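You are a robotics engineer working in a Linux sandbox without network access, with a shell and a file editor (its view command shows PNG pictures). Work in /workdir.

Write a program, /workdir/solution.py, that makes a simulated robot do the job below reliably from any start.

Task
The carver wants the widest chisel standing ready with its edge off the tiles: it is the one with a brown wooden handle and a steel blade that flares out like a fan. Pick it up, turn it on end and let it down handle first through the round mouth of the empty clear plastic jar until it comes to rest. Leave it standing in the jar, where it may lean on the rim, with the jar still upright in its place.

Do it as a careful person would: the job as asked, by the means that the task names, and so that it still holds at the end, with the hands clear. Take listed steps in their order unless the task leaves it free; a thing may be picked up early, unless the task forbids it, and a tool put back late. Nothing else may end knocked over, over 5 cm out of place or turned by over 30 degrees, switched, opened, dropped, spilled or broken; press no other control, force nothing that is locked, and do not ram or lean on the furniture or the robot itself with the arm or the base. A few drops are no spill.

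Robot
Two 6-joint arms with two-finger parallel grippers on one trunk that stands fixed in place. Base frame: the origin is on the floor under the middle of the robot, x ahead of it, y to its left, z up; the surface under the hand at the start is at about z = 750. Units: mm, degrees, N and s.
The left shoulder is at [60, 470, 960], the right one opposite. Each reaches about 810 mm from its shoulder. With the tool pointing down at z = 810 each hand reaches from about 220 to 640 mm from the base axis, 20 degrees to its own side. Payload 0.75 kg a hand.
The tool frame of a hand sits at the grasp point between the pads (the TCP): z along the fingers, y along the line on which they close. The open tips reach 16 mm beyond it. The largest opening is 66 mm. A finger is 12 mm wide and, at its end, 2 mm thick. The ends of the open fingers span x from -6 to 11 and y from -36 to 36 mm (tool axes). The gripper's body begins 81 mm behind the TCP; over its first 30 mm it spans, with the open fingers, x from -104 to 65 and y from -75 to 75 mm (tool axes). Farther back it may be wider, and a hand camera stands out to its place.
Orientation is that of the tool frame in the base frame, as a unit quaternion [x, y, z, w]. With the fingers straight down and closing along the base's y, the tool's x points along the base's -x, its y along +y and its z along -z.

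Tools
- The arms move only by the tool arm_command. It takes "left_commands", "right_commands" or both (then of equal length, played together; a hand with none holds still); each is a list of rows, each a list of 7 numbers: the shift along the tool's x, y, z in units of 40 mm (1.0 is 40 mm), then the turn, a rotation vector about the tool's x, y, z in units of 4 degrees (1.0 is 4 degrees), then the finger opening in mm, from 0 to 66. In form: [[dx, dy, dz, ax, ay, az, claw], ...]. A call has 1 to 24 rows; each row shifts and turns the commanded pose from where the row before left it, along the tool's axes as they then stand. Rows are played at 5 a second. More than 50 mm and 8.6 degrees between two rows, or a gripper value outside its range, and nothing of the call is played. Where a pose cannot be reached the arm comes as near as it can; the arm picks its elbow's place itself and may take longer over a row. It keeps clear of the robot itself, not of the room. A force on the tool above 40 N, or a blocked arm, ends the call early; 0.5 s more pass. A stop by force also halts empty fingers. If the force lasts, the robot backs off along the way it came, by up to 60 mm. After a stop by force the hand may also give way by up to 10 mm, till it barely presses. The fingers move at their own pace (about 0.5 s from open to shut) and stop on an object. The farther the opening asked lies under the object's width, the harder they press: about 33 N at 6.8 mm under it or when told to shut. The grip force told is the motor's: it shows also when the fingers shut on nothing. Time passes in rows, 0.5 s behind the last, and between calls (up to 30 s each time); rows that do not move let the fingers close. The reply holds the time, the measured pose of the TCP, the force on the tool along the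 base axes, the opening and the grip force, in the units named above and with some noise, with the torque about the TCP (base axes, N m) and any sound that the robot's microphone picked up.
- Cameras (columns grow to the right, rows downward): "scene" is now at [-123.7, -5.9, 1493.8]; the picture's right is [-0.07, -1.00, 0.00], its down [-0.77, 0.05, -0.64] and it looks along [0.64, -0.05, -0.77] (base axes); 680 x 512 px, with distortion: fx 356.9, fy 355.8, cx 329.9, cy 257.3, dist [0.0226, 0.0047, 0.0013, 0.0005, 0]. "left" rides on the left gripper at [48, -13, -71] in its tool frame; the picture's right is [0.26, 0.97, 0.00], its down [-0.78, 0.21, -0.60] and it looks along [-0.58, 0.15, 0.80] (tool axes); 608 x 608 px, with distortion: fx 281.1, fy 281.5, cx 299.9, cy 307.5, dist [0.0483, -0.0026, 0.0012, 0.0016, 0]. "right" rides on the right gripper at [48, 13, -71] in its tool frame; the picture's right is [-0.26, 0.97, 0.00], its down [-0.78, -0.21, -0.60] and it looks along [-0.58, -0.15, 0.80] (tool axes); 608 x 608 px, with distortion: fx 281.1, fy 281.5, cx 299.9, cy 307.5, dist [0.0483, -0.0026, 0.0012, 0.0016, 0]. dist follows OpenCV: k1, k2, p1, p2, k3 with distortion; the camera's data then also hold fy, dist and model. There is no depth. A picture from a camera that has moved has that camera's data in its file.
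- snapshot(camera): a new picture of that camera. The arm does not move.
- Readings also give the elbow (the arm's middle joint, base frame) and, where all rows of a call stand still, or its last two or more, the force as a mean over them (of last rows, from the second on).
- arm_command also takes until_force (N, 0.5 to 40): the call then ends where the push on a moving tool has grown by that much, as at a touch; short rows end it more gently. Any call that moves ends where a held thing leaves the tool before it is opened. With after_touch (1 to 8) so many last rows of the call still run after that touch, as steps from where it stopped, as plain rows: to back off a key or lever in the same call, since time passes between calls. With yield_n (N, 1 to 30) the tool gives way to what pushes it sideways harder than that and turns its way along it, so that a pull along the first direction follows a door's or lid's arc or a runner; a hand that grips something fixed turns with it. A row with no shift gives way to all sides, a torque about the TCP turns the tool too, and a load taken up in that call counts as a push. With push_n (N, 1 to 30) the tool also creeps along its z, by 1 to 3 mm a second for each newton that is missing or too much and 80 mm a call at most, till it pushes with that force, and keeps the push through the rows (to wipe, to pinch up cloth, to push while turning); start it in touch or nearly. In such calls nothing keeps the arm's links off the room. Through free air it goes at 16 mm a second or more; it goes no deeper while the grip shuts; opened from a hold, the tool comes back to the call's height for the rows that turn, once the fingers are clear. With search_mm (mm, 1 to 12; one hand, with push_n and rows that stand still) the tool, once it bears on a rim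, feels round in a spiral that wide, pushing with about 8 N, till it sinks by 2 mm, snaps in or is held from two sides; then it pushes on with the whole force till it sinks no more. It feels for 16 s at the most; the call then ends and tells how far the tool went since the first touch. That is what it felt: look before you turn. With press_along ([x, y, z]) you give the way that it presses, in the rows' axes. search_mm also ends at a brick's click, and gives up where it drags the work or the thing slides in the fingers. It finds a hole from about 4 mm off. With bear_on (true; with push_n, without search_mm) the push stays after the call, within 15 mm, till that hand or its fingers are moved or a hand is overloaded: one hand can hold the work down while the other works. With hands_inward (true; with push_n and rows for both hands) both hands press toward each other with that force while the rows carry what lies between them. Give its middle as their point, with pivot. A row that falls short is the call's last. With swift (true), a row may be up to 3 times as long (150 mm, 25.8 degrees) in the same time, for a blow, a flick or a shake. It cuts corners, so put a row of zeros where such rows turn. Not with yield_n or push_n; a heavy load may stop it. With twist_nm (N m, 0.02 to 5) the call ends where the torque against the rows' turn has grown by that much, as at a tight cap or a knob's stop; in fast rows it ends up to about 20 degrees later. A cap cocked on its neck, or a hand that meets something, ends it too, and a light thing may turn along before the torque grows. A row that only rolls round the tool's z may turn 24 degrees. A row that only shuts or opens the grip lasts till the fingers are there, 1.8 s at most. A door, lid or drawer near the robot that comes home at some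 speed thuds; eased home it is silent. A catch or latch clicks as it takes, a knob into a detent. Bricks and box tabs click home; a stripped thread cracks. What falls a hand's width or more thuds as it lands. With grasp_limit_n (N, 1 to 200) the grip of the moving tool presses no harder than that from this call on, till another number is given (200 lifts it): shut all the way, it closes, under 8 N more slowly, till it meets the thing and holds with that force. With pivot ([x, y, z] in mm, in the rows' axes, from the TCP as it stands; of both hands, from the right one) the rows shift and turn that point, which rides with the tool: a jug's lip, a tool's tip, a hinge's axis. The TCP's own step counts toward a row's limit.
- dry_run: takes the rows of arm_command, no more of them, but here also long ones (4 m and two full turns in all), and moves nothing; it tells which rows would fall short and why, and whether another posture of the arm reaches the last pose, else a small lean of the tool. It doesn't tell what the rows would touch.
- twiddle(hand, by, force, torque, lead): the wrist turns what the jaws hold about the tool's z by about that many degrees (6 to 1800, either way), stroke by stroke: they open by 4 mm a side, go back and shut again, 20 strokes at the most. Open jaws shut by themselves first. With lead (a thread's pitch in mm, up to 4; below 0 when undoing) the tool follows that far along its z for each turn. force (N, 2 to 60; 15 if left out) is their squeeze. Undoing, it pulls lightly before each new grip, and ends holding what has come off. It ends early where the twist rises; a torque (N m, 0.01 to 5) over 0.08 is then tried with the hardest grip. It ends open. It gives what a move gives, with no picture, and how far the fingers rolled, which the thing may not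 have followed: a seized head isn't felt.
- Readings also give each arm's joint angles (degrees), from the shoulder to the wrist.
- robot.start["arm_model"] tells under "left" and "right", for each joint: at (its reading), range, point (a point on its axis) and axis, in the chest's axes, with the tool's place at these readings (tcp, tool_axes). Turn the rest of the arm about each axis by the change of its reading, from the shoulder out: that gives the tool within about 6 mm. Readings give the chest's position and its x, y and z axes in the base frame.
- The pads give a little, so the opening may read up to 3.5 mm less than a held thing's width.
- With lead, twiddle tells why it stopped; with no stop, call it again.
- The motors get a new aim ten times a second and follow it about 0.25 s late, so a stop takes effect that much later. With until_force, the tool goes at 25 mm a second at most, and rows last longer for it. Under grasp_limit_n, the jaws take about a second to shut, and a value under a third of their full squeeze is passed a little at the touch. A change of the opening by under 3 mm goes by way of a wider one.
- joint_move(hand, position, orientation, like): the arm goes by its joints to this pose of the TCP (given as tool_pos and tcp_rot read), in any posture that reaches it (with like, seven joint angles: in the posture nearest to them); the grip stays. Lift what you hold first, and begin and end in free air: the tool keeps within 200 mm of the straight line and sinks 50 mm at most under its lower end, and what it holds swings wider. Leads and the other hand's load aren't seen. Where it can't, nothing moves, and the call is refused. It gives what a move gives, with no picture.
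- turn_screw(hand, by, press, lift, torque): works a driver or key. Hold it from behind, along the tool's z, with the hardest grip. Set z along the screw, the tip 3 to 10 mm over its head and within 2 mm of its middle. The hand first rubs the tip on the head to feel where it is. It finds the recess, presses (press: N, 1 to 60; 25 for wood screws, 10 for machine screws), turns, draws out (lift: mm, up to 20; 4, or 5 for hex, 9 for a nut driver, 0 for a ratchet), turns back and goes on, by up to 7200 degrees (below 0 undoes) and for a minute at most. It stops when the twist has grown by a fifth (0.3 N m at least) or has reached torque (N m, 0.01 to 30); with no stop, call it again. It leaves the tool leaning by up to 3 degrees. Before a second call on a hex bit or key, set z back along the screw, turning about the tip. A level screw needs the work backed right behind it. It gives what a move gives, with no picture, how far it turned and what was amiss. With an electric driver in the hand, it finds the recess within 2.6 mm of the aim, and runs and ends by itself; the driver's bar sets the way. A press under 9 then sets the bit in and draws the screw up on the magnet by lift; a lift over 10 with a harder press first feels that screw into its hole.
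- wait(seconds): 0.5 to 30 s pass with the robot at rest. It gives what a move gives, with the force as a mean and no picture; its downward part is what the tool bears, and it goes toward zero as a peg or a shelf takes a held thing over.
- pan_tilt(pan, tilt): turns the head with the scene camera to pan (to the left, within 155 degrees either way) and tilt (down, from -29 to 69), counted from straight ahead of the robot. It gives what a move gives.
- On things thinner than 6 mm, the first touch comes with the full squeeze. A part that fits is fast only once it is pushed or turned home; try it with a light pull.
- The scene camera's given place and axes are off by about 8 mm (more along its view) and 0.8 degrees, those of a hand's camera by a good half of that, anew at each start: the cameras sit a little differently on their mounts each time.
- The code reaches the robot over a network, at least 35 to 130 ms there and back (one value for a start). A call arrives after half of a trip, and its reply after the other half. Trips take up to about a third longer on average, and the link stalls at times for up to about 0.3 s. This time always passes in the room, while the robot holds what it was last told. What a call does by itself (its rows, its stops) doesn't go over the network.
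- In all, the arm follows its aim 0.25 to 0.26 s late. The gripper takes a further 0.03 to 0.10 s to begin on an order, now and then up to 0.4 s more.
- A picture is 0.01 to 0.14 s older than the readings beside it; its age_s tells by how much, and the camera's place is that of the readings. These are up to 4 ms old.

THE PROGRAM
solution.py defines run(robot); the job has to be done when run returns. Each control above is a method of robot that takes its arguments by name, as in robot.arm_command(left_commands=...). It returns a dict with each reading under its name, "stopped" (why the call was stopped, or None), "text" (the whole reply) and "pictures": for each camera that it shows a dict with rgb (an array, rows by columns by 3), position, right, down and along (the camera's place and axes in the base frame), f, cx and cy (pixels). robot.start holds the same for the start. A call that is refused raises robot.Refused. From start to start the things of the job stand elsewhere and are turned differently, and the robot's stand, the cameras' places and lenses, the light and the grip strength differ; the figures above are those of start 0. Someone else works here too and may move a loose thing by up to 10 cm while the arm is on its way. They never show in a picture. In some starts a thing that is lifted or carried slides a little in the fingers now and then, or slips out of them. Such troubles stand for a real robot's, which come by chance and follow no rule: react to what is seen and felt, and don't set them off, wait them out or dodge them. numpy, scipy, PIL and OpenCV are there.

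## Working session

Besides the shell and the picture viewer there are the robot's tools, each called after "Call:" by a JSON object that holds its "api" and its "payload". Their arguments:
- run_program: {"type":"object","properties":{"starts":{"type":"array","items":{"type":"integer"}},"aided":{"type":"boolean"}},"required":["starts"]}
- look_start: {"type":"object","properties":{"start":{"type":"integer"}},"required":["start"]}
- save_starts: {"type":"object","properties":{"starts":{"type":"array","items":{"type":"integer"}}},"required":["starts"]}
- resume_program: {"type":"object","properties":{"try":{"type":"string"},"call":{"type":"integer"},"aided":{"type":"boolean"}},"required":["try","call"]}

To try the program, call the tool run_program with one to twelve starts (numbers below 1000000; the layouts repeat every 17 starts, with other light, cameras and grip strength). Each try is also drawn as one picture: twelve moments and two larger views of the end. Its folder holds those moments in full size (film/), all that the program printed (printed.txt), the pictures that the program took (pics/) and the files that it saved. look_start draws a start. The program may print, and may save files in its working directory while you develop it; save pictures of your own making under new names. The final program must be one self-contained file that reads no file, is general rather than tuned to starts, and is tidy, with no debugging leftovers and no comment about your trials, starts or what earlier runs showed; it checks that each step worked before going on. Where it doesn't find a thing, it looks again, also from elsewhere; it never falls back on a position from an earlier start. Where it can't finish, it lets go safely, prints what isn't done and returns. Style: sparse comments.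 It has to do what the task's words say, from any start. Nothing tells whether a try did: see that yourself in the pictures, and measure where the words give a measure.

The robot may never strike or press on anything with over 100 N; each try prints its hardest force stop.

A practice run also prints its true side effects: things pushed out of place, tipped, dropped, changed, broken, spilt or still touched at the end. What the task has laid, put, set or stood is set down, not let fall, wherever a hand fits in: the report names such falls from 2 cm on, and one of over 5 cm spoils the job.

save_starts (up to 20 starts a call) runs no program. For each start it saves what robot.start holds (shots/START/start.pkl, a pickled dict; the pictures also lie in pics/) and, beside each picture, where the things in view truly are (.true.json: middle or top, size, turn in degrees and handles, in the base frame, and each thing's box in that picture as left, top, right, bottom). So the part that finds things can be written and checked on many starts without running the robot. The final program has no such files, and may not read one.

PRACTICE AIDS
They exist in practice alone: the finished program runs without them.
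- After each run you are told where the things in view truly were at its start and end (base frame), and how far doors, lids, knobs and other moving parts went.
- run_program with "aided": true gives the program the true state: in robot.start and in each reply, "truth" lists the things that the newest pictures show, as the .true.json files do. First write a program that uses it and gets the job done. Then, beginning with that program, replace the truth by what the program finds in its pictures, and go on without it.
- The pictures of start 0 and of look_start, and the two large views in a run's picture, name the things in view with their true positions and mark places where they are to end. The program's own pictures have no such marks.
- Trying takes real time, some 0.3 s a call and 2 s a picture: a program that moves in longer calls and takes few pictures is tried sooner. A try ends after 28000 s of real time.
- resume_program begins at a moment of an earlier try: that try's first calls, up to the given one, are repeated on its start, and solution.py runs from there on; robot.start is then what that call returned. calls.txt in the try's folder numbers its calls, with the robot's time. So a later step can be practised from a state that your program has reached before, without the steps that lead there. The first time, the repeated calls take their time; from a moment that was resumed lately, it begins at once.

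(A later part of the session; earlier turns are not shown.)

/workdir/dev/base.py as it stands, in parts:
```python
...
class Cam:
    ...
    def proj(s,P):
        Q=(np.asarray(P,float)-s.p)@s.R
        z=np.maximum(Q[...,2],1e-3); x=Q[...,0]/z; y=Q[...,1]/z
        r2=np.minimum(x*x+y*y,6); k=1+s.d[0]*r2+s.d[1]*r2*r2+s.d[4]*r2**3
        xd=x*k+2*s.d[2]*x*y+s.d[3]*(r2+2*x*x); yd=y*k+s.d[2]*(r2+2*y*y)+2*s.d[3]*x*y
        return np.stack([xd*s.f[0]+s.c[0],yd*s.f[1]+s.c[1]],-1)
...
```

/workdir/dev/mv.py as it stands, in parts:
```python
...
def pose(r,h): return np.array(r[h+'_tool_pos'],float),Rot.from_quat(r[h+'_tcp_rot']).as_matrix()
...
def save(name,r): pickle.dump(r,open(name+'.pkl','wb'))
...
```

Call:
{"api": "run_program", "payload": {"starts": [1,2,4,5,6,8], "aided": true}}

```text
start 1: the program ran to its end; ended at 62 s after 60 calls; force stops 0; side effects: none; picture: runs/006_start1/film.png
truly, at the start (base frame, mm): extra wide flat chisel middle [372.0, 331.0, 759.0], turned 139.0 degrees; plastic jar top [480.0, -12.0, 753.0], turned -90.0 degrees; marking scriber middle [606.0, 213.0, 759.0], turned 98.0 degrees; plastic jar middle [480.0, -12.0, 797.0], turned -90.0 degrees; rotary handpiece middle [776.0, 231.0, 763.0], turned 126.0 degrees; rough prop block middle [789.0, 436.0, 772.0], turned -149.0 degrees; glue bottle middle [420.0, -262.0, 799.0], turned -90.0 degrees; collet ring middle [776.0, 231.0, 763.0], turned to -0.0 degrees (shut 0.0, open 60.0); rough prop block middle [759.0, 599.0, 772.0], turned -143.0 degrees
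truly, at the end (base frame, mm): extra wide flat chisel middle [487.0, -12.0, 843.0], turned -119.0 degrees; plastic jar top [480.0, -12.0, 753.0], turned -90.0 degrees; glue bottle middle [420.0, -262.0, 799.0], turned -90.0 degrees
truly, parts that move: collet ring turns from 0 (shut) to 60 (open) degrees: -0 at the start, -0 to -0 on the way, -0 at the end; power switch turns from -14 (shut) to 14 (open) degrees: -14 at the start, -14 to -14 on the way, -14 at the end
2.8, -22.1, -2.3] w 16.7 27.8 q [  57.   36.   69.  -60.   37. -106.] []
      err [-1.5 -1.4  2.3] [-0.2 -0.4 -0.6]
   true fwd25 [514.0, -23.0, 972.0] -143.0 92 [883.0, 1062.0] ([480.0, -12.0, 797.0], 0)
above    l 39.7 [481.4, -12.4, 991.9] F [12.8, -19.5, -3.2] w 16.7 28.1 q [  58.   32.   76.  -64.   37. -100.] []
      err [ 1.4 -0.4 -0.1] [-0.5  0.   0.2]
   true above [492.0, -13.0, 969.0] -141.0 92 [880.0, 1059.0] ([480.0, -12.0, 797.0], 0)
in       l 41.0 [468.3, -7.5, 960.4] F [2.3, -3.7, 5.2] w 16.7 28.1 q [ 60.  32.  83. -76.  35. -85.] []
      err [-1.1  3.9 28.5] [-1.8 -1.1  0.6]
   true in [480.0, -9.0, 938.0] -170.0 93 [849.0, 1028.0] ([480.0, -12.0, 797.0], 0)
in       l 42.5 [469.5, -10.6, 873.9] F [1.8, -3.6, 4.5] w 16.7 27.7 q [ 60.  41.  85. -92.  34. -65.] []
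down     l 43.3 [469.5, -10.8, 869.0] F [2.6, -3.8, 3.9] w 16.7 28.7 q [ 60.  42.  85. -93.  34. -64.] []
down     l 44.1 [469.3, -10.5, 867.3] F [1.7, -5.1, 3.8] w 16.7 28.1 q [ 60.  42.  85. -94.  34. -63.] []
down     l 44.9 [469.0, -10.3, 864.5] F [2.3, -4.6, 4.0] w 16.7 28.3 q [ 60.  42.  85. -94.  34. -62.] []
down     l 45.7 [469.1, -10.6, 864.3] F [-3.9, 6.8, 7.8] w 16.7 27.8 q [ 60.  42.  85. -95.  34. -62.] []
down     l 46.5 [469.2, -10.9, 864.2] F [0.2, 0.2, 7.4] w 16.7 27.9 q [ 60.  42.  85. -95.  34. -62.] []
unload   l 47.3 [469.1, -10.0, 863.9] F [-0.9, 1.1, 3.5] w 16.7 28.0 q [ 60.  42.  85. -95.  34. -63.] []
   true bottom [481.0, -12.0, 843.0] -175.0 93 [753.0, 932.0] ([480.0, -12.0, 797.0], 0)
grip     l 48.4 [468.4, -9.4, 862.6] F [1.1, -1.9, 1.4] w 23.7 0.0 q [ 60.  42.  85. -94.  34. -63.] []
grip     l 49.6 [468.2, -9.2, 862.1] F [0.9, -1.5, 1.7] w 39.7 0.0 q [ 60.  42.  85. -94.  34. -63.] []
   true open40 [487.0, -12.0, 843.0] -119.0 90 [754.0, 931.0] ([480.0, -12.0, 797.0], 0)
up       l 50.5 [466.9, -6.3, 858.0] F [4.4, -7.0, -7.2] w 39.7 0.0 q [ 60.  42.  85. -91.  34. -66.] []
back     l 51.9 [418.0, 11.1, 905.7] F [9.4, -15.9, -7.1] w 39.7 0.0 q [ 64.  31.  96. -88.  37. -67.] []
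   true back [487.0, -12.0, 843.0] -119.0 90 [754.0, 931.0] ([480.0, -12.0, 797.0], 0)
back     l 53.4 [379.3, 23.9, 959.1] F [8.5, -15.4, -5.3] w 39.7 0.0 q [ 68.  21. 101. -81.  41. -73.] []
   true end [487.0, -12.0, 843.0] -119.0 90 [754.0, 931.0] ([480.0, -12.0, 797.0], 0)
park     l 61.5 [300.3, 524.2, 1047.9] F [13.8, 2.2, 5.0] w 65.3 0.0 q [-14. -21. 114.   2.  88. -15.] []
   true end [487.0, -12.0, 843.0] -119.0 90 [754.0, 931.0] ([480.0, -12.0, 753.0], None)

start 2: the program ran to its end; ended at 30 s after 31 calls; force stops 0; side effects: none; picture: runs/006_start2/film.png
truly, at the start (base frame, mm): extra wide flat chisel middle [253.0, 47.0, 759.0], turned -96.0 degrees; plastic jar top [430.0, -42.0, 753.0], turned -90.0 degrees; plastic jar middle [430.0, -42.0, 797.0], turned -90.0 degrees; glue bottle middle [370.0, -292.0, 799.0], turned -90.0 degrees; marking scriber middle [556.0, 213.0, 759.0], turned 98.0 degrees; rotary handpiece middle [726.0, 231.0, 763.0], turned 126.0 degrees; handpiece cord middle [659.0, -129.0, 753.0]; collet ring middle [726.0, 231.0, 763.0], turned to -0.0 degrees (shut 0.0, open 60.0); handpiece rest middle [610.0, -350.0, 765.0], turned -90.0 degrees
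truly, at the end (base frame, mm): extra wide flat chisel middle [264.0, 52.0, 759.0], turned -124.0 degrees; plastic jar top [430.0, -42.0, 753.0], turned -90.0 degrees; plastic jar middle [430.0, -42.0, 797.0], turned -90.0 degrees; handpiece cord middle [659.0, -129.0, 753.0]; marking scriber middle [556.0, 213.0, 759.0], turned 98.0 degrees; glue bottle middle [370.0, -292.0, 799.0], turned -90.0 degrees; pale stick offcut middle [736.0, -108.0, 756.0], turned -68.0 degrees; small lead plug middle [805.0, 31.0, 753.0], turned 82.0 degrees; rotary handpiece middle [726.0, 231.0, 763.0], turned 126.0 degrees; collet ring middle [726.0, 231.0, 763.0], turned to -0.0 degrees (shut 0.0, open 60.0); power switch middle [787.0, -316.0, 842.0], turned to -14.0 degrees (shut -14.0, open 14.0); black oil can middle [872.0, -4.0, 829.0], turned -90.0 degrees
truly, parts that move: collet ring turns from 0 (shut) to 60 (open) degrees: -0 at the start, -0 to -0 on the way, -0 at the end; power switch turns from -14 (shut) to 14 (open) degrees: -14 at the start, -14 to -14 on the way, -14 at the end
96.  34.  46. -48.] []
      err [-1.3  0.4 -1.9] [-0.1 -0.   0.4]
   true h110 [253.0, 47.0, 759.0] -96.0 0 [749.0, 769.0] ([430.0, -42.0, 797.0], 0)
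   true h110 [253.0, 47.0, 759.0] -96.0 0 [749.0, 769.0] ([430.0, -42.0, 797.0], 0)
h60      r 14.2 [263.0, 0.3, 818.0] F [-6.3, -11.4, 4.7] w 66.0 0.0 q [ 58.  34.  94.  37.  42. -48.] []
 fix     r 15.0 [264.1, 4.3, 818.7] F [-6.2, -11.6, 4.5] w 66.0 0.0 q [ 58.  34.  94.  37.  41. -49.] []
      err [-0.6  0.4 -1.2] [ 0.1  0.2 -0.2]
   true h60 [253.0, 47.0, 759.0] -96.0 0 [749.0, 769.0] ([430.0, -42.0, 797.0], 0)
h28      r 16.1 [259.6, 18.0, 793.5] F [-6.6, -12.0, 5.2] w 66.0 0.1 q [ 59.  38.  91.  38.  39. -49.] []
      err [ 0.9 -0.1  1.6] [ 0.  -0.  -0.2]
   true h28 [253.0, 47.0, 759.0] -96.0 0 [749.0, 769.0] ([430.0, -42.0, 797.0], 0)
h10      r 16.9 [255.3, 25.8, 776.5] F [-5.8, -11.8, 6.2] w 50.1 0.1 q [ 60.  41.  90.  39.  38. -50.] []
      err [ 0.  -0.3  0.4] [0.1 0.  0.2]
   true h10 [253.0, 47.0, 759.0] -96.0 0 [749.0, 769.0] ([430.0, -42.0, 797.0], 0)
down     r 17.7 [255.7, 27.6, 775.2] F [-5.8, -14.3, 10.4] w 50.1 0.1 q [ 60.  42.  89.  39.  38. -50.] []
down     r 18.5 [256.0, 28.1, 775.1] F [-8.0, -16.3, 13.6] w 49.4 0.2 q [ 60.  42.  89.  40.  38. -50.] []
down     r 19.3 [256.5, 28.8, 775.0] F [-7.3, -16.7, 17.9] w 49.4 0.1 q [ 60.  42.  89.  40.  37. -50.] []
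unload   r 20.0 [256.6, 28.9, 774.9] F [-4.1, -7.2, 6.9] w 49.4 0.2 q [ 60.  42.  89.  40.  37. -50.] []
   true h0 [253.0, 47.0, 759.0] -96.0 0 [749.0, 769.0] ([430.0, -42.0, 797.0], 0)
grip     r 21.3 [256.8, 29.1, 775.2] F [-0.4, -5.2, 5.4] w 16.7 32.6 q [ 60.  42.  89.  40.  37. -50.] []
   true shut [258.0, 47.0, 759.0] -93.0 3 [748.0, 770.0] ([430.0, -42.0, 797.0], 0)
STOP stopped in row 3 (right hand): the held thing left the tool; the commanded pose is now the measured one
lift     r 22.6 [254.1, 25.9, 793.1] F [-1.8, -3.5, 4.9] w 0.0 23.1 q [ 60.  39.  89.  37.  40. -46.] []
   true lift [264.0, 52.0, 759.0] -124.0 0 [749.0, 769.0] ([430.0, -42.0, 797.0], 0)
lift     r 24.1 [252.5, 21.6, 877.9] F [0.0, -0.1, -9.5] w 0.0 23.5 q [ 60.  31.  85.  29.  52. -35.] []
carry    r 29.3 [482.6, -31.8, 991.1] F [3.2, 8.5, -6.1] w 0.0 22.2 q [ 59.  29.  83. -76.  45. -83.] []
   true fwd [264.0, 52.0, 759.0] -124.0 0 [749.0, 769.0] ([430.0, -42.0, 797.0], 0)
   true fwd [264.0, 52.0, 759.0] -124.0 0 [749.0, 769.0] ([430.0, -42.0, 797.0], 0)
LOST
   true lost [264.0, 52.0, 759.0] -124.0 0 [749.0, 769.0] ([430.0, -42.0, 797.0], 0)

start 4: the program ran to its end; ended at 62 s after 64 calls; force stops 0; side effects: none; picture: runs/006_start4/film.png
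truly, at the start (base frame, mm): extra wide flat chisel middle [318.0, -112.0, 759.0], turned 179.0 degrees; plastic jar top [430.0, -349.0, 753.0], turned -90.0 degrees; plastic jar middle [430.0, -349.0, 797.0], turned -90.0 degrees; marking scriber middle [556.0, 163.0, 759.0], turned 98.0 degrees; glue bottle middle [370.0, -599.0, 799.0], turned -90.0 degrees; handpiece rest middle [610.0, -400.0, 765.0], turned -90.0 degrees; handpiece cord middle [659.0, -179.0, 753.0]; rotary handpiece middle [726.0, 181.0, 763.0], turned 126.0 degrees
truly, at the end (base frame, mm): extra wide flat chisel middle [441.0, -347.0, 843.0], turned 168.0 degrees; plastic jar top [430.0, -349.0, 753.0], turned -90.0 degrees; glue bottle middle [370.0, -599.0, 799.0], turned -90.0 degrees; plastic jar middle [430.0, -349.0, 797.0], turned -90.0 degrees; handpiece rest middle [610.0, -400.0, 765.0], turned -90.0 degrees; large whetstone middle [630.0, -630.0, 764.0], turned -10.0 degrees
truly, parts that move: power switch turns from -14 (shut) to 14 (open) degrees: -14 at the start, -14 to -14 on the way, -14 at the end; direction switch slides from 0 (shut) to 16 (open) mm: 0 at the start, 0 to 0 on the way, 0 at the end; speed dial turns from 0 (shut) to 270 (open) degrees: 0 at the start, 0 to 0 on the way, 0 at the end
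[428.7, -348.5, 994.1] F [-3.2, -5.6, -5.3] w 16.5 32.8 q [ 45.   9. 112. -62.  79. -60.] []
      err [-1.3  0.5  2.1] [ 0.3 -0.5 -0. ]
   true above [432.0, -369.0, 963.0] 156.0 94 [873.0, 1052.0] ([430.0, -349.0, 797.0], 0)
in       r 41.7 [427.4, -327.9, 943.2] F [-4.0, -4.4, 2.7] w 16.5 33.2 q [ 47.  16. 112. -62.  77. -52.] []
      err [0.7 0.6 9.1] [ 0.8 -0.7 -0.9]
   true in [430.0, -349.0, 912.0] 160.0 94 [823.0, 1002.0] ([430.0, -349.0, 797.0], 0)
in       r 43.1 [429.1, -323.7, 885.7] F [0.6, 2.1, 5.6] w 16.5 33.4 q [ 47.  24. 113. -64.  73. -43.] []
down     r 43.9 [429.4, -323.6, 882.4] F [0.2, 1.1, 5.1] w 16.5 33.0 q [ 47.  25. 113. -64.  72. -42.] []
down     r 44.6 [428.6, -323.6, 879.0] F [2.6, 2.7, 4.7] w 16.5 33.2 q [ 47.  26. 114. -64.  72. -42.] []
down     r 45.4 [428.7, -323.7, 876.2] F [0.9, 1.0, 4.5] w 16.5 32.7 q [ 47.  26. 114. -64.  72. -41.] []
down     r 46.1 [429.0, -323.2, 872.9] F [1.0, 2.3, 4.8] w 16.5 32.7 q [ 47.  26. 114. -65.  72. -41.] []
down     r 46.9 [429.3, -323.1, 871.4] F [1.0, 1.7, 7.2] w 16.5 33.6 q [ 47.  27. 114. -65.  72. -40.] []
down     r 47.6 [430.3, -323.1, 871.2] F [1.0, 2.1, 10.4] w 16.5 33.8 q [ 47.  27. 114. -65.  72. -40.] []
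down     r 48.4 [431.0, -323.0, 870.7] F [0.0, 1.4, 12.3] w 16.5 32.7 q [ 47.  27. 114. -66.  72. -40.] []
unload   r 49.1 [431.0, -323.1, 870.8] F [6.2, 5.7, 1.8] w 16.5 32.8 q [ 47.  27. 114. -66.  72. -40.] []
   true bottom [434.0, -345.0, 843.0] 160.0 94 [753.0, 932.0] ([430.0, -349.0, 797.0], 0)
grip     r 50.3 [427.9, -325.2, 868.1] F [1.0, -0.1, 1.1] w 23.7 0.1 q [ 47.  27. 114. -65.  71. -40.] []
grip     r 51.5 [427.7, -325.3, 867.9] F [0.1, 0.6, 0.0] w 39.4 0.1 q [ 47.  27. 114. -65.  71. -40.] []
   true open40 [441.0, -347.0, 843.0] 168.0 90 [754.0, 931.0] ([430.0, -349.0, 797.0], 0)
up       r 52.3 [426.3, -326.2, 873.7] F [5.8, 4.4, -8.3] w 39.4 0.0 q [ 47.  26. 114. -64.  72. -42.] []
back     r 53.7 [391.2, -287.2, 918.1] F [0.0, -0.9, -8.9] w 39.4 0.1 q [ 55.  21. 111. -58.  81. -47.] []
   true back [441.0, -347.0, 843.0] 168.0 90 [754.0, 931.0] ([430.0, -349.0, 797.0], 0)
back     r 55.1 [365.2, -257.3, 966.7] F [1.2, -1.3, -8.0] w 39.4 0.0 q [ 61.  18. 105. -54.  90. -52.] []
   true end [441.0, -347.0, 843.0] 168.0 90 [754.0, 931.0] ([430.0, -349.0, 797.0], 0)
park     r 62.3 [300.5, -519.8, 1050.0] F [11.8, -2.2, 5.8] w 65.7 0.2 q [-13. -21. 113.   2.  88. -14.] []
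   true end [441.0, -347.0, 843.0] 168.0 90 [754.0, 931.0] ([430.0, -349.0, 797.0], 0)

start 5: the program ran to its end; ended at 58 s after 61 calls; force stops 0; side effects: none; picture: runs/006_start5/film.png
truly, at the start (base frame, mm): extra wide flat chisel middle [379.0, 10.0, 759.0], turned 12.0 degrees; plastic jar top [377.0, -100.0, 753.0], turned -90.0 degrees; glue bottle middle [317.0, -350.0, 799.0], turned -90.0 degrees; plastic jar middle [377.0, -100.0, 797.0], turned -90.0 degrees; handpiece rest middle [660.0, -350.0, 765.0], turned -90.0 degrees
truly, at the end (base frame, mm): extra wide flat chisel middle [365.0, -103.0, 843.0], turned -173.0 degrees; glue bottle middle [317.0, -350.0, 799.0], turned -90.0 degrees
truly, parts that move: collet ring turns from 0 (shut) to 60 (open) degrees: -0 at the start, -0 to -0 on the way, -0 at the end
1  0.7] [-0.4 -0.1 -0.2]
   true above [375.0, -116.0, 977.0] -6.0 84 [887.0, 1066.0] ([377.0, -100.0, 797.0], 0)
in       l 34.8 [376.6, -85.0, 951.7] F [1.7, -10.0, 0.7] w 16.6 32.6 q [ 74.  40.  74. -78.  48. -78.] []
      err [-1.8  0.1 19. ] [-1.4 -0.4  0. ]
   true in [374.0, -101.0, 935.0] 5.0 85 [845.0, 1024.0] ([377.0, -100.0, 797.0], 0)
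in       l 36.2 [378.3, -85.1, 882.8] F [-1.5, -2.9, 3.6] w 16.6 33.0 q [ 73.  46.  76. -87.  47. -64.] []
down     l 36.9 [378.0, -84.9, 878.8] F [-1.7, -0.2, 4.7] w 16.6 32.8 q [ 73.  47.  76. -88.  47. -64.] []
down     l 37.7 [378.1, -84.2, 873.2] F [-4.1, 7.8, 4.9] w 16.6 32.9 q [ 73.  47.  76. -88.  47. -64.] []
down     l 38.5 [378.1, -84.6, 871.2] F [-2.4, 4.3, 5.8] w 16.6 32.8 q [ 73.  48.  76. -88.  47. -63.] []
down     l 39.2 [378.4, -84.3, 868.9] F [-3.4, 5.3, 3.7] w 16.6 33.6 q [ 73.  48.  76. -89.  47. -63.] []
down     l 40.0 [378.3, -84.4, 865.6] F [-3.1, 5.2, 5.0] w 16.6 33.1 q [ 73.  48.  76. -89.  47. -62.] []
down     l 40.8 [378.4, -84.3, 862.5] F [-2.0, 2.6, 3.8] w 16.6 32.6 q [ 73.  49.  76. -89.  47. -62.] []
down     l 41.5 [378.5, -84.6, 862.0] F [-4.8, 13.4, 8.1] w 16.6 33.2 q [ 73.  49.  76. -90.  47. -61.] []
down     l 42.3 [378.3, -84.8, 862.0] F [-4.8, 11.0, 8.1] w 16.6 32.7 q [ 73.  49.  76. -90.  47. -61.] []
unload   l 43.1 [378.3, -84.8, 861.9] F [-0.2, -0.7, 2.9] w 16.6 32.8 q [ 73.  49.  76. -90.  47. -62.] []
   true bottom [375.0, -101.0, 843.0] 10.0 85 [753.0, 933.0] ([377.0, -100.0, 797.0], 0)
grip     l 44.1 [378.1, -84.5, 860.3] F [0.7, -6.5, 1.0] w 23.7 0.1 q [ 73.  49.  76. -90.  47. -62.] []
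grip     l 45.3 [378.2, -84.4, 860.1] F [-0.8, 0.4, 3.2] w 39.6 0.0 q [ 73.  49.  76. -90.  47. -62.] []
   true open40 [366.0, -102.0, 843.0] -161.0 90 [754.0, 931.0] ([377.0, -100.0, 797.0], 0)
up       l 46.1 [377.7, -82.4, 857.1] F [4.2, -15.2, -9.0] w 39.6 0.1 q [ 73.  49.  76. -89.  47. -63.] []
back     l 47.5 [328.6, -64.3, 901.3] F [4.6, -17.3, -7.7] w 39.6 0.1 q [ 78.  39.  86. -86.  51. -64.] []
   true back [365.0, -103.0, 843.0] -173.0 90 [754.0, 931.0] ([377.0, -100.0, 797.0], 0)
back     l 48.9 [290.0, -51.6, 953.0] F [4.4, -17.4, -5.8] w 39.6 0.0 q [ 83.  31.  90. -81.  55. -68.] []
   true end [365.0, -103.0, 843.0] -173.0 90 [754.0, 931.0] ([377.0, -100.0, 797.0], 0)
park     l 57.7 [299.3, 525.1, 1047.8] F [13.5, 2.3, 3.6] w 65.6 0.0 q [-15. -21. 113.   2.  88. -15.] []
   true end [365.0, -103.0, 843.0] -173.0 90 [754.0, 931.0] ([377.0, -100.0, 753.0], None)

start 6: the program ran to its end; ended at 60 s after 62 calls; force stops 0; side effects: none; picture: runs/006_start6/film.png
truly, at the start (base frame, mm): extra wide flat chisel middle [377.0, 176.0, 759.0], turned 92.0 degrees; plastic jar top [380.0, -149.0, 753.0], turned -90.0 degrees; plastic jar middle [380.0, -149.0, 797.0], turned -90.0 degrees; marking scriber middle [506.0, 213.0, 759.0], turned 98.0 degrees; glue bottle middle [320.0, -399.0, 799.0], turned -90.0 degrees; handpiece cord middle [609.0, -129.0, 753.0]; rotary handpiece middle [676.0, 231.0, 763.0], turned 126.0 degrees; collet ring middle [676.0, 231.0, 763.0], turned to -0.0 degrees (shut 0.0, open 60.0); handpiece rest middle [560.0, -350.0, 765.0], turned -90.0 degrees
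truly, at the end (base frame, mm): extra wide flat chisel middle [378.0, -144.0, 836.0], turned 150.0 degrees; plastic jar top [394.0, -157.0, 753.0], turned -90.0 degrees; glue bottle middle [320.0, -399.0, 799.0], turned -90.0 degrees; large whetstone middle [580.0, -580.0, 764.0], turned -10.0 degrees; whetstone soaking trough middle [560.0, -675.0, 777.0], turned 0.0 degrees; handpiece rest middle [560.0, -350.0, 765.0], turned -90.0 degrees
truly, parts that move: collet ring turns from 0 (shut) to 60 (open) degrees: -0 at the start, -0 to -0 on the way, -0 at the end; power switch turns from -14 (shut) to 14 (open) degrees: -14 at the start, -14 to -14 on the way, -14 at the end; direction switch slides from 0 (shut) to 16 (open) mm: 0 at the start, 0 to 0 on the way, 0 at the end; speed dial turns from 0 (shut) to 270 (open) degrees: 0 at the start, 0 to 0 on the way, 0 at the end
.0, 797.0], 0)
above    l 37.3 [381.5, -149.5, 995.4] F [7.4, -25.6, -4.2] w 16.0 30.1 q [  70.   41.   62.  -63.   31. -106.] []
 fix     l 38.0 [379.5, -148.4, 992.7] F [9.1, -26.1, -3.8] w 16.0 29.8 q [  70.   41.   63.  -65.   31. -105.] []
      err [-0.5  0.6  0.7] [-0.2 -0.3  0.3]
   true above [401.0, -146.0, 961.0] 152.0 112 [875.0, 1047.0] ([380.0, -149.0, 797.0], 0)
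in       l 39.3 [358.8, -151.7, 966.4] F [0.2, -3.8, 4.7] w 16.1 30.2 q [ 72.  42.  68. -79.  29. -88.] []
      err [ 0.3 -0.3 33.7] [-2.8 -0.8 -0.1]
   true in [383.0, -149.0, 935.0] 148.0 114 [850.0, 1020.0] ([380.0, -149.0, 797.0], 0)
in       l 40.7 [356.5, -152.4, 881.2] F [2.3, -3.1, 3.6] w 16.1 29.7 q [ 72.  49.  71. -98.  29. -66.] []
down     l 41.4 [356.4, -152.5, 877.4] F [1.2, -4.1, 4.8] w 16.0 29.8 q [ 72.  50.  71. -99.  29. -65.] []
down     l 42.2 [356.3, -152.4, 874.6] F [1.3, -3.4, 3.8] w 16.0 29.9 q [  72.   50.   71. -100.   29.  -64.] []
down     l 42.9 [356.2, -152.0, 869.9] F [-0.6, 5.2, 5.8] w 16.0 30.2 q [  72.   50.   71. -100.   29.  -64.] []
down     l 43.7 [356.3, -152.2, 869.8] F [-0.1, 2.4, 5.8] w 16.0 29.6 q [  72.   51.   71. -101.   29.  -63.] []
down     l 44.4 [356.4, -152.4, 869.5] F [-3.1, 9.9, 8.7] w 16.0 30.2 q [  72.   51.   71. -101.   29.  -63.] []
unload   l 45.2 [355.3, -152.4, 868.6] F [-2.4, 5.9, 3.1] w 16.0 29.8 q [  73.   51.   71. -100.   29.  -64.] []
   true bottom [382.0, -147.0, 838.0] 150.0 115 [753.0, 923.0] ([394.0, -157.0, 797.0], 0)
grip     l 46.4 [355.4, -151.4, 867.2] F [-1.8, 4.9, 2.8] w 24.1 0.1 q [  73.   51.   71. -100.   29.  -64.] []
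grip     l 47.6 [355.5, -151.3, 867.0] F [-1.2, 2.2, 2.9] w 40.2 0.0 q [  73.   51.   71. -100.   29.  -64.] []
   true open40 [378.0, -144.0, 836.0] 150.0 118 [754.0, 919.0] ([394.0, -157.0, 797.0], 0)
up       l 48.4 [355.6, -149.4, 863.3] F [1.3, -7.3, -6.3] w 40.2 0.1 q [ 73.  51.  71. -97.  29. -67.] []
back     l 49.7 [314.9, -115.3, 907.0] F [5.0, -19.0, -8.5] w 40.2 0.0 q [ 76.  38.  86. -98.  32. -64.] []
   true back [378.0, -144.0, 836.0] 150.0 118 [754.0, 919.0] ([394.0, -157.0, 797.0], 0)
back     l 51.1 [282.6, -88.8, 958.6] F [4.8, -17.9, -7.2] w 40.2 0.1 q [ 79.  28.  94. -93.  34. -68.] []
   true end [378.0, -144.0, 836.0] 150.0 118 [754.0, 919.0] ([394.0, -157.0, 797.0], 0)
park     l 59.9 [300.6, 525.7, 1047.9] F [12.8, 2.0, 4.0] w 65.8 0.0 q [-15. -21. 113.   2.  88. -15.] []
   true end [378.0, -144.0, 836.0] 150.0 118 [754.0, 919.0] ([394.0, -157.0, 753.0], None)

start 8: the program ran to its end; ended at 54 s after 57 calls; force stops 1, the hardest at 42 N; side effects: none; picture: runs/006_start8/film.png
truly, at the start (base frame, mm): extra wide flat chisel middle [303.0, 300.0, 759.0], turned 144.0 degrees; plastic jar top [380.0, 117.0, 753.0], turned -90.0 degrees; plastic jar middle [380.0, 117.0, 797.0], turned -90.0 degrees; glue bottle middle [320.0, -133.0, 799.0], turned -90.0 degrees; marking scriber middle [506.0, 263.0, 759.0], turned 98.0 degrees; handpiece cord middle [609.0, -79.0, 753.0]; rough prop block middle [689.0, 486.0, 772.0], turned -149.0 degrees; pale stick offcut middle [686.0, -58.0, 756.0], turned -68.0 degrees
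truly, at the end (base frame, mm): extra wide flat chisel middle [378.0, 108.0, 843.0], turned -73.0 degrees; whetstone soaking trough middle [560.0, -625.0, 777.0], turned 0.0 degrees; large whetstone middle [580.0, -530.0, 764.0], turned -10.0 degrees; handpiece rest middle [560.0, -300.0, 765.0], turned -90.0 degrees
truly, parts that move: collet ring turns from 0 (shut) to 60 (open) degrees: -0 at the start, -0 to -0 on the way, -0 at the end
err [-0.3  1.4 -0.8] [-0.3  0.2 -0.1]
   true fwd25 [381.0, 76.0, 954.0] 94.0 96 [865.0, 1043.0] ([380.0, 117.0, 797.0], 0)
above    l 34.6 [378.7, 116.0, 993.5] F [12.6, -9.4, -4.4] w 11.6 30.6 q [ 32.   6. 117.  81.  41.  74.] []
 fix     l 35.4 [379.1, 118.0, 992.3] F [8.7, -5.8, -6.6] w 11.6 30.3 q [ 32.   6. 117.  80.  41.  73.] []
      err [-0.9  1.   0.3] [ 0.1 -0.3 -0.2]
   true above [377.0, 100.0, 955.0] 99.0 96 [866.0, 1044.0] ([380.0, 117.0, 797.0], 0)
in       l 36.6 [381.8, 134.1, 950.2] F [0.8, -2.3, 5.5] w 11.6 30.5 q [ 30.  10. 122.  91.  42.  57.] []
      err [-0.3 -0.9 17.9] [-0.7 -1.6  0.1]
   true in [378.0, 116.0, 911.0] 106.0 96 [822.0, 1001.0] ([380.0, 117.0, 797.0], 0)
in       l 38.0 [384.9, 134.1, 892.8] F [2.0, -0.4, 5.5] w 11.6 29.8 q [ 30.  18. 124. 103.  43.  42.] []
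down     l 38.8 [384.8, 134.3, 888.9] F [2.0, -1.2, 5.4] w 11.6 29.9 q [ 30.  19. 124. 104.  43.  41.] []
down     l 39.5 [383.4, 134.8, 885.6] F [2.4, -2.2, 6.6] w 11.6 30.1 q [ 30.  19. 124. 104.  43.  40.] []
down     l 40.3 [383.2, 134.6, 882.7] F [-1.4, -0.1, 6.4] w 11.6 30.0 q [ 30.  20. 124. 105.  44.  39.] []
down     l 41.0 [384.3, 134.1, 882.6] F [2.1, -0.5, 9.0] w 11.6 30.1 q [ 30.  20. 124. 106.  44.  38.] []
down     l 41.8 [384.4, 133.4, 882.5] F [-0.2, -0.2, 12.1] w 11.6 29.7 q [ 30.  20. 124. 106.  44.  37.] []
unload   l 42.5 [382.0, 133.7, 882.0] F [4.6, -2.2, -0.8] w 11.6 30.1 q [ 30.  20. 124. 105.  44.  39.] []
   true bottom [376.0, 116.0, 843.0] 108.0 95 [753.0, 932.0] ([380.0, 117.0, 797.0], 0)
grip     l 44.2 [382.0, 133.6, 882.1] F [2.1, -0.2, -0.7] w 24.4 0.0 q [ 30.  20. 124. 105.  44.  39.] []
grip     l 45.3 [381.9, 133.6, 882.0] F [1.4, -0.3, -0.5] w 40.1 0.0 q [ 30.  20. 124. 105.  44.  39.] []
   true open40 [378.0, 108.0, 843.0] -73.0 90 [754.0, 931.0] ([380.0, 117.0, 797.0], 0)
up       l 46.1 [379.6, 135.5, 882.9] F [8.0, -3.9, -9.8] w 40.1 0.1 q [ 30.  19. 124. 103.  43.  42.] []
back     l 47.5 [372.8, 188.8, 929.3] F [12.3, -6.6, -7.3] w 40.1 0.2 q [ 21.   8. 130.  91.  48.  51.] []
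   true back [378.0, 108.0, 843.0] -73.0 90 [754.0, 931.0] ([380.0, 117.0, 797.0], 0)
back     l 48.9 [364.4, 229.2, 980.5] F [11.3, -5.3, -5.4] w 40.1 0.0 q [ 14.  -3. 131.  79.  54.  62.] []
   true end [378.0, 108.0, 843.0] -73.0 90 [754.0, 931.0] ([380.0, 117.0, 797.0], 0)
park     l 53.7 [300.6, 518.5, 1049.9] F [3.4, -0.1, -8.4] w 66.2 0.0 q [-12. -21. 113.   1.  88. -12.] []
   true end [378.0, 108.0, 843.0] -73.0 90 [754.0, 931.0] None
```

```bash
cd /workdir/dev && grep -h "true\|STOP" ../runs/006_start6/printed.txt | cut -c1-110 | sed -n 8,15p; grep -h -B3 -A3 "STOP" ../runs/006_start8/printed.txt | cut -c1-150; head -4 ../runs/006_start{2,6,8}/printed.txt | grep float; cat > show.py <<'EOF'
import pickle,sys,cv2,numpy as np
from PIL import Image
items=[]
for a in sys.argv[1:]:
    d,tags=a.split(':'); log=pickle.load(open(f'/workdir/runs/{d}/log.pkl','rb'))
    for t in tags.split(','):
        sc=t.endswith('.s'); t=t.split('.')[0]
        items+=[(d,e) for e in log if e['tag']==t and (e['cam']=='scene')==sc][:1]
W=4; S=380
M=Image.new('RGB',(S*W,S*((len(items)+W-1)//W)))
for k,(d,e) in enumerate(items):
    im=e['pic']['rgb']
    if e['cam']=='scene': im=im[60:360,190:490]
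    im=cv2.resize(im,(S,S),interpolation=cv2.INTER_AREA); cv2.putText(im,f"{d[4:]} {e['tag']} {e['cam']}",(4,S-8),0,.55,(0,255,0),2)
    M.paste(Image.fromarray(im),((k%W)*S,(k//W)*S))
M.save('/workdir/m0.jpg',quality=90)
EOF
python3 show.py 006_start6:h110,shut,fwd,above 006_start8:h110,shut,fwd,above 006_start2:h110,shut 006_start1:fwd 006_start4:fwd
```

```text
   true h0 [377.0, 176.0, 759.0] 92.0 0 [749.0, 769.0] ([380.0, -149.0, 797.0], 0)
   true shut [385.0, 176.0, 759.0] 87.0 4 [748.0, 770.0] ([380.0, -149.0, 797.0], 0)
   true lift [380.0, 178.0, 788.0] 88.0 20 [749.0, 826.0] ([380.0, -149.0, 797.0], 0)
   true fwd [446.0, -184.0, 980.0] 151.0 113 [894.0, 1065.0] ([380.0, -149.0, 797.0], 0)
   true fwd [446.0, -184.0, 980.0] 151.0 113 [894.0, 1065.0] ([380.0, -149.0, 797.0], 0)
   true fwd25 [421.0, -164.0, 959.0] 152.0 112 [873.0, 1046.0] ([380.0, -149.0, 797.0], 0)
   true above [401.0, -146.0, 961.0] 152.0 112 [875.0, 1047.0] ([380.0, -149.0, 797.0], 0)
   true in [383.0, -149.0, 935.0] 148.0 114 [850.0, 1020.0] ([380.0, -149.0, 797.0], 0)
      err [-0.6 -1.4  0.4] [-0.1  0.1 -0.2]
   true h10 [303.0, 300.0, 759.0] 144.0 0 [749.0, 769.0] ([380.0, 117.0, 797.0], 0)
down     l 22.2 [286.6, 313.6, 775.5] F [-13.8, 7.3, 25.3] w 49.7 0.1 q [  26.   12.  157.  145.   21. -152.] []
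STOP stopped in row 1 (left hand): the force on the tool passed its limit at 42 N (the readings are from after the stop); the commanded pose is now th
down     l 23.2 [286.5, 313.7, 775.6] F [-1.9, 0.0, 4.6] w 49.4 0.0 q [  26.   12.  157.  145.   22. -152.] []
   true h0 [303.0, 300.0, 759.0] 144.0 0 [749.0, 769.0] ([380.0, 117.0, 797.0], 0)
grip     l 24.6 [286.2, 314.6, 775.1] F [-2.5, 2.6, 0.3] w 11.6 30.4 q [  26.   12.  157.  145.   21. -152.] []
(np.float64(25.899290458936235), 'right', -1, 25, -15, 0, 10, array([ 58.80329287,  29.22160811,  83.60990858, -76.96491821,
(np.float64(19.86721848879332), 'left', -1, 25, 0, 0, -40, array([  67.44248131,   56.33147104,   33.75877504,  -44.74926587,
(np.float64(20.681822549930217), 'left', -1, 30, 8, 0, -80, array([ 38.33541039,  12.18414195, 107.55882257,  78.87933079,
```

View /workdir/m0.jpg

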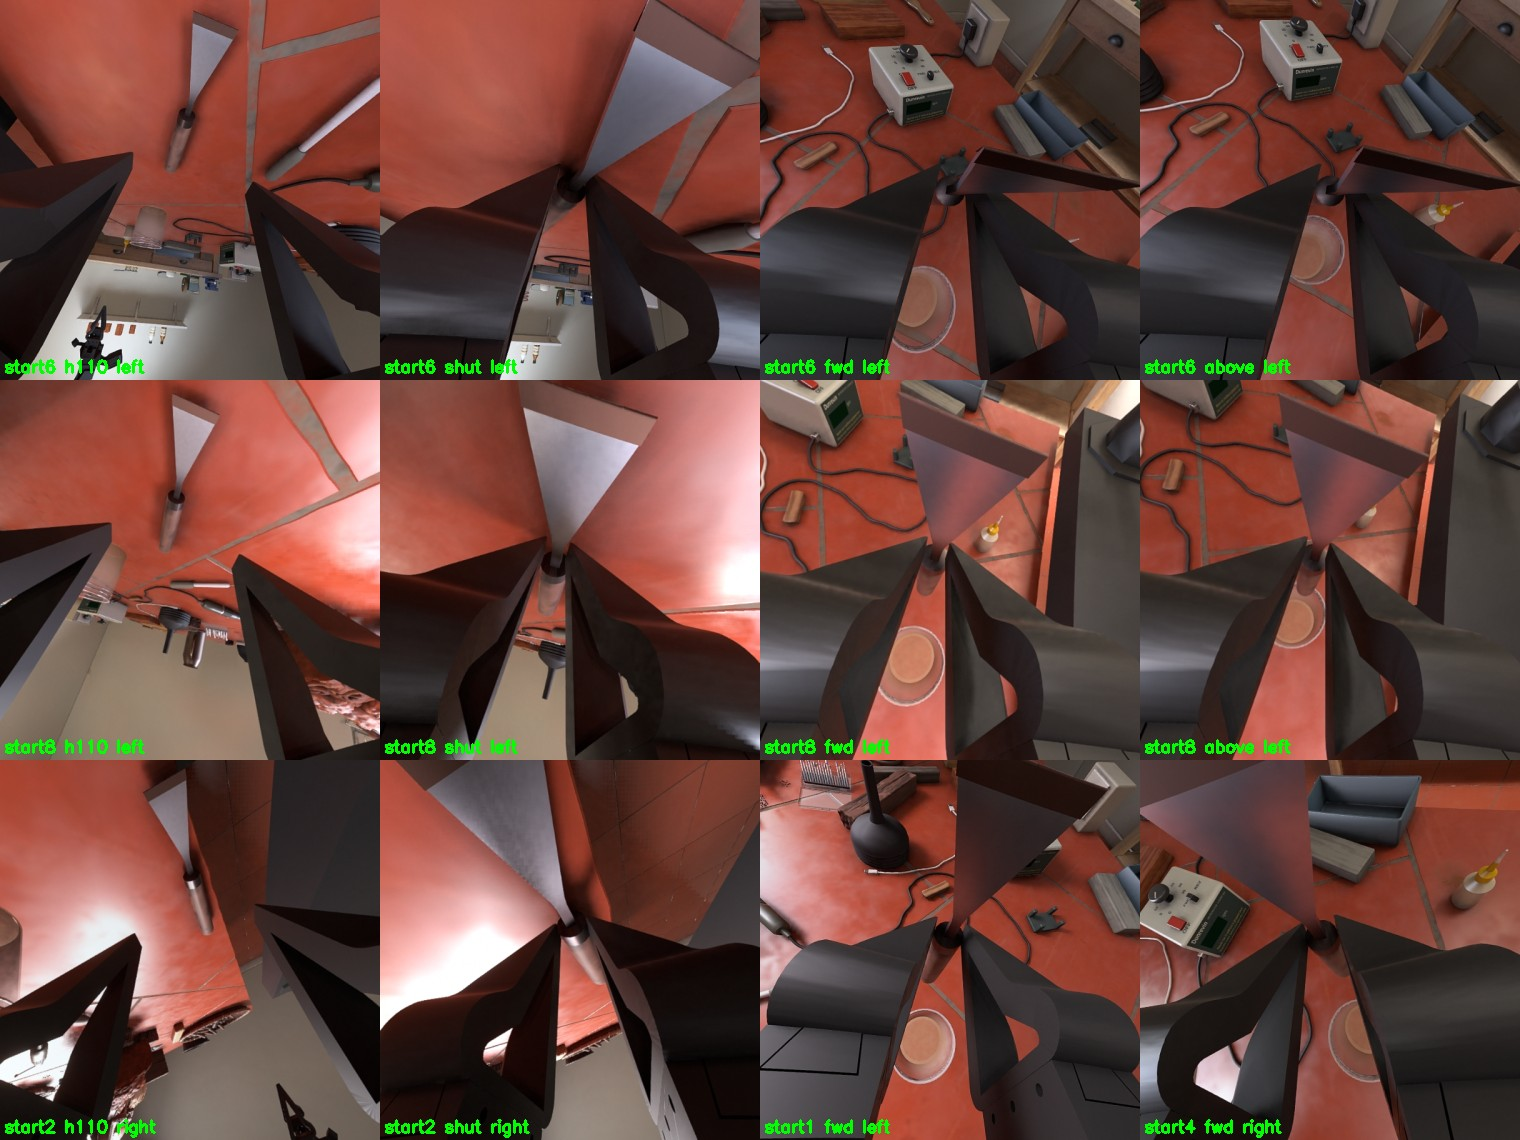

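Call:
{"api": "save_starts", "payload": {"starts": [102,103,104,105,106,107,108,109,110,111,112,113,114,115,116,117,118]}}

```text
shots/102: start.pkl, pics/000_scene.true.json, pics/000_right.true.json, pics/000_left.true.json
shots/103: start.pkl, pics/000_scene.true.json, pics/000_right.true.json, pics/000_left.true.json
shots/104: start.pkl, pics/000_scene.true.json, pics/000_right.true.json, pics/000_left.true.json
shots/105: start.pkl, pics/000_scene.true.json, pics/000_right.true.json, pics/000_left.true.json
shots/106: start.pkl, pics/000_scene.true.json, pics/000_right.true.json, pics/000_left.true.json
shots/107: start.pkl, pics/000_scene.true.json, pics/000_right.true.json, pics/000_left.true.json
shots/108: start.pkl, pics/000_scene.true.json, pics/000_right.true.json, pics/000_left.true.json
shots/109: start.pkl, pics/000_scene.true.json, pics/000_right.true.json, pics/000_left.true.json
shots/110: start.pkl, pics/000_scene.true.json, pics/000_right.true.json, pics/000_left.true.json
shots/111: start.pkl, pics/000_scene.true.json, pics/000_right.true.json, pics/000_left.true.json
shots/112: start.pkl, pics/000_scene.true.json, pics/000_right.true.json, pics/000_left.true.json
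shots/113: start.pkl, pics/000_scene.true.json, pics/000_right.true.json, pics/000_left.true.json
shots/114: start.pkl, pics/000_scene.true.json, pics/000_right.true.json, pics/000_left.true.json
shots/115: start.pkl, pics/000_scene.true.json, pics/000_right.true.json, pics/000_left.true.json
shots/116: start.pkl, pics/000_scene.true.json, pics/000_right.true.json, pics/000_left.true.json
shots/117: start.pkl, pics/000_scene.true.json, pics/000_right.true.json, pics/000_left.true.json
shots/118: start.pkl, pics/000_scene.true.json, pics/000_right.true.json, pics/000_left.true.json
```

Call:
{"api": "save_starts", "payload": {"starts": [119,120,121,122,123,124,125,126,127,128,129,130,131,132,133,134,135]}}

```text
shots/119: start.pkl, pics/000_scene.true.json, pics/000_right.true.json, pics/000_left.true.json
shots/120: start.pkl, pics/000_scene.true.json, pics/000_right.true.json, pics/000_left.true.json
shots/121: start.pkl, pics/000_scene.true.json, pics/000_right.true.json, pics/000_left.true.json
shots/122: start.pkl, pics/000_scene.true.json, pics/000_right.true.json, pics/000_left.true.json
shots/123: start.pkl, pics/000_scene.true.json, pics/000_right.true.json, pics/000_left.true.json
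shots/124: start.pkl, pics/000_scene.true.json, pics/000_right.true.json, pics/000_left.true.json
shots/125: start.pkl, pics/000_scene.true.json, pics/000_right.true.json, pics/000_left.true.json
shots/126: start.pkl, pics/000_scene.true.json, pics/000_right.true.json, pics/000_left.true.json
shots/127: start.pkl, pics/000_scene.true.json, pics/000_right.true.json, pics/000_left.true.json
shots/128: start.pkl, pics/000_scene.true.json, pics/000_right.true.json, pics/000_left.true.json
shots/129: start.pkl, pics/000_scene.true.json, pics/000_right.true.json, pics/000_left.true.json
shots/130: start.pkl, pics/000_scene.true.json, pics/000_right.true.json, pics/000_left.true.json
shots/131: start.pkl, pics/000_scene.true.json, pics/000_right.true.json, pics/000_left.true.json
shots/132: start.pkl, pics/000_scene.true.json, pics/000_right.true.json, pics/000_left.true.json
shots/133: start.pkl, pics/000_scene.true.json, pics/000_right.true.json, pics/000_left.true.json
shots/134: start.pkl, pics/000_scene.true.json, pics/000_right.true.json, pics/000_left.true.json
shots/135: start.pkl, pics/000_scene.true.json, pics/000_right.true.json, pics/000_left.true.json
```

```bash
cd /workdir/dev && cat > data.py <<'EOF'
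import pickle,json,glob,os
from mv import *
def shots():
    for i in sorted(int(d) for d in os.listdir('/workdir/shots')):
        s=pickle.load(open(f'/workdir/shots/{i}/start.pkl','rb'))
        T=sum((json.load(open(f'/workdir/shots/{i}/pics/000_{c}.true.json'))['things'] for c in ('scene','left','right')),[])
        yield i,s,T
def tr(T):
    c=[t for t in T if 'chisel' in t['name'] and 'centre' in t]; j=[t.get('top',t.get('centre')) for t in T if 'jar' in t['name']]
    return (c[0] if c else None),(np.array(j[0][:2]) if j else None)
def logs(pat='*'):
    for f in sorted(glob.glob(f'/workdir/runs/{pat}/log.pkl')):
        for e in pickle.load(open(f,'rb')): yield f.split('/')[-2],e
def montage(tiles,W,name='m0.jpg'):
    from PIL import Image
    h,w=tiles[0].shape[:2]; M=np.zeros((h*((len(tiles)+W-1)//W),w*W,3),np.uint8)
    for k,t in enumerate(tiles): M[(k//W)*h:(k//W)*h+t.shape[0],(k%W)*w:(k%W)*w+t.shape[1]]=t
    Image.fromarray(M).save('/workdir/'+name,quality=92)
EOF
cat > t3.py <<'EOF'
from data import *
tiles=[]
for i,s,T in list(shots())[:6]:
  for h in ('left','right'):
    c=Cam(s['pictures'][h]); p,R=pose(s,h)
    if i<2: print(R.T@(c.p-p),(R.T@c.R).round(3).tolist(),c.f,c.c)
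    im=cv2.resize(c.rgb[170:370,130:480],None,fx=1.4,fy=1.4,interpolation=cv2.INTER_CUBIC)
    im=(255*(im/255.)**.7).astype(np.uint8)
    for y in (-33,33):
        for x in (-3,7):
            uv=(c.proj(p+R@[x,y,16])-[130,170]+.5)*1.4-.5; cv2.circle(im,tuple(int(a) for a in uv),2,(0,255,0),-1)
    tiles.append(im)
montage(tiles,3)
EOF
python3 t3.py
```

```text
[ 47.89380647 -13.45094232 -71.85148191] [[0.256, -0.776, -0.576], [0.967, 0.206, 0.152], [0.001, -0.596, 0.803]] [281.1 281.5] [299.9 307.5]
[ 47.92385513  13.85228975 -70.58504217] [[-0.255, -0.777, -0.576], [0.967, -0.204, -0.153], [0.001, -0.596, 0.803]] [281.1 281.5] [299.9 307.5]
[ 47.60814593 -13.16793746 -71.72084679] [[0.256, -0.775, -0.578], [0.967, 0.205, 0.153], [-0.0, -0.598, 0.802]] [281.1 281.5] [299.9 307.5]
[ 47.66438075  14.24458892 -70.38997439] [[-0.256, -0.776, -0.577], [0.967, -0.205, -0.153], [0.0, -0.597, 0.803]] [281.1 281.5] [299.9 307.5]
```

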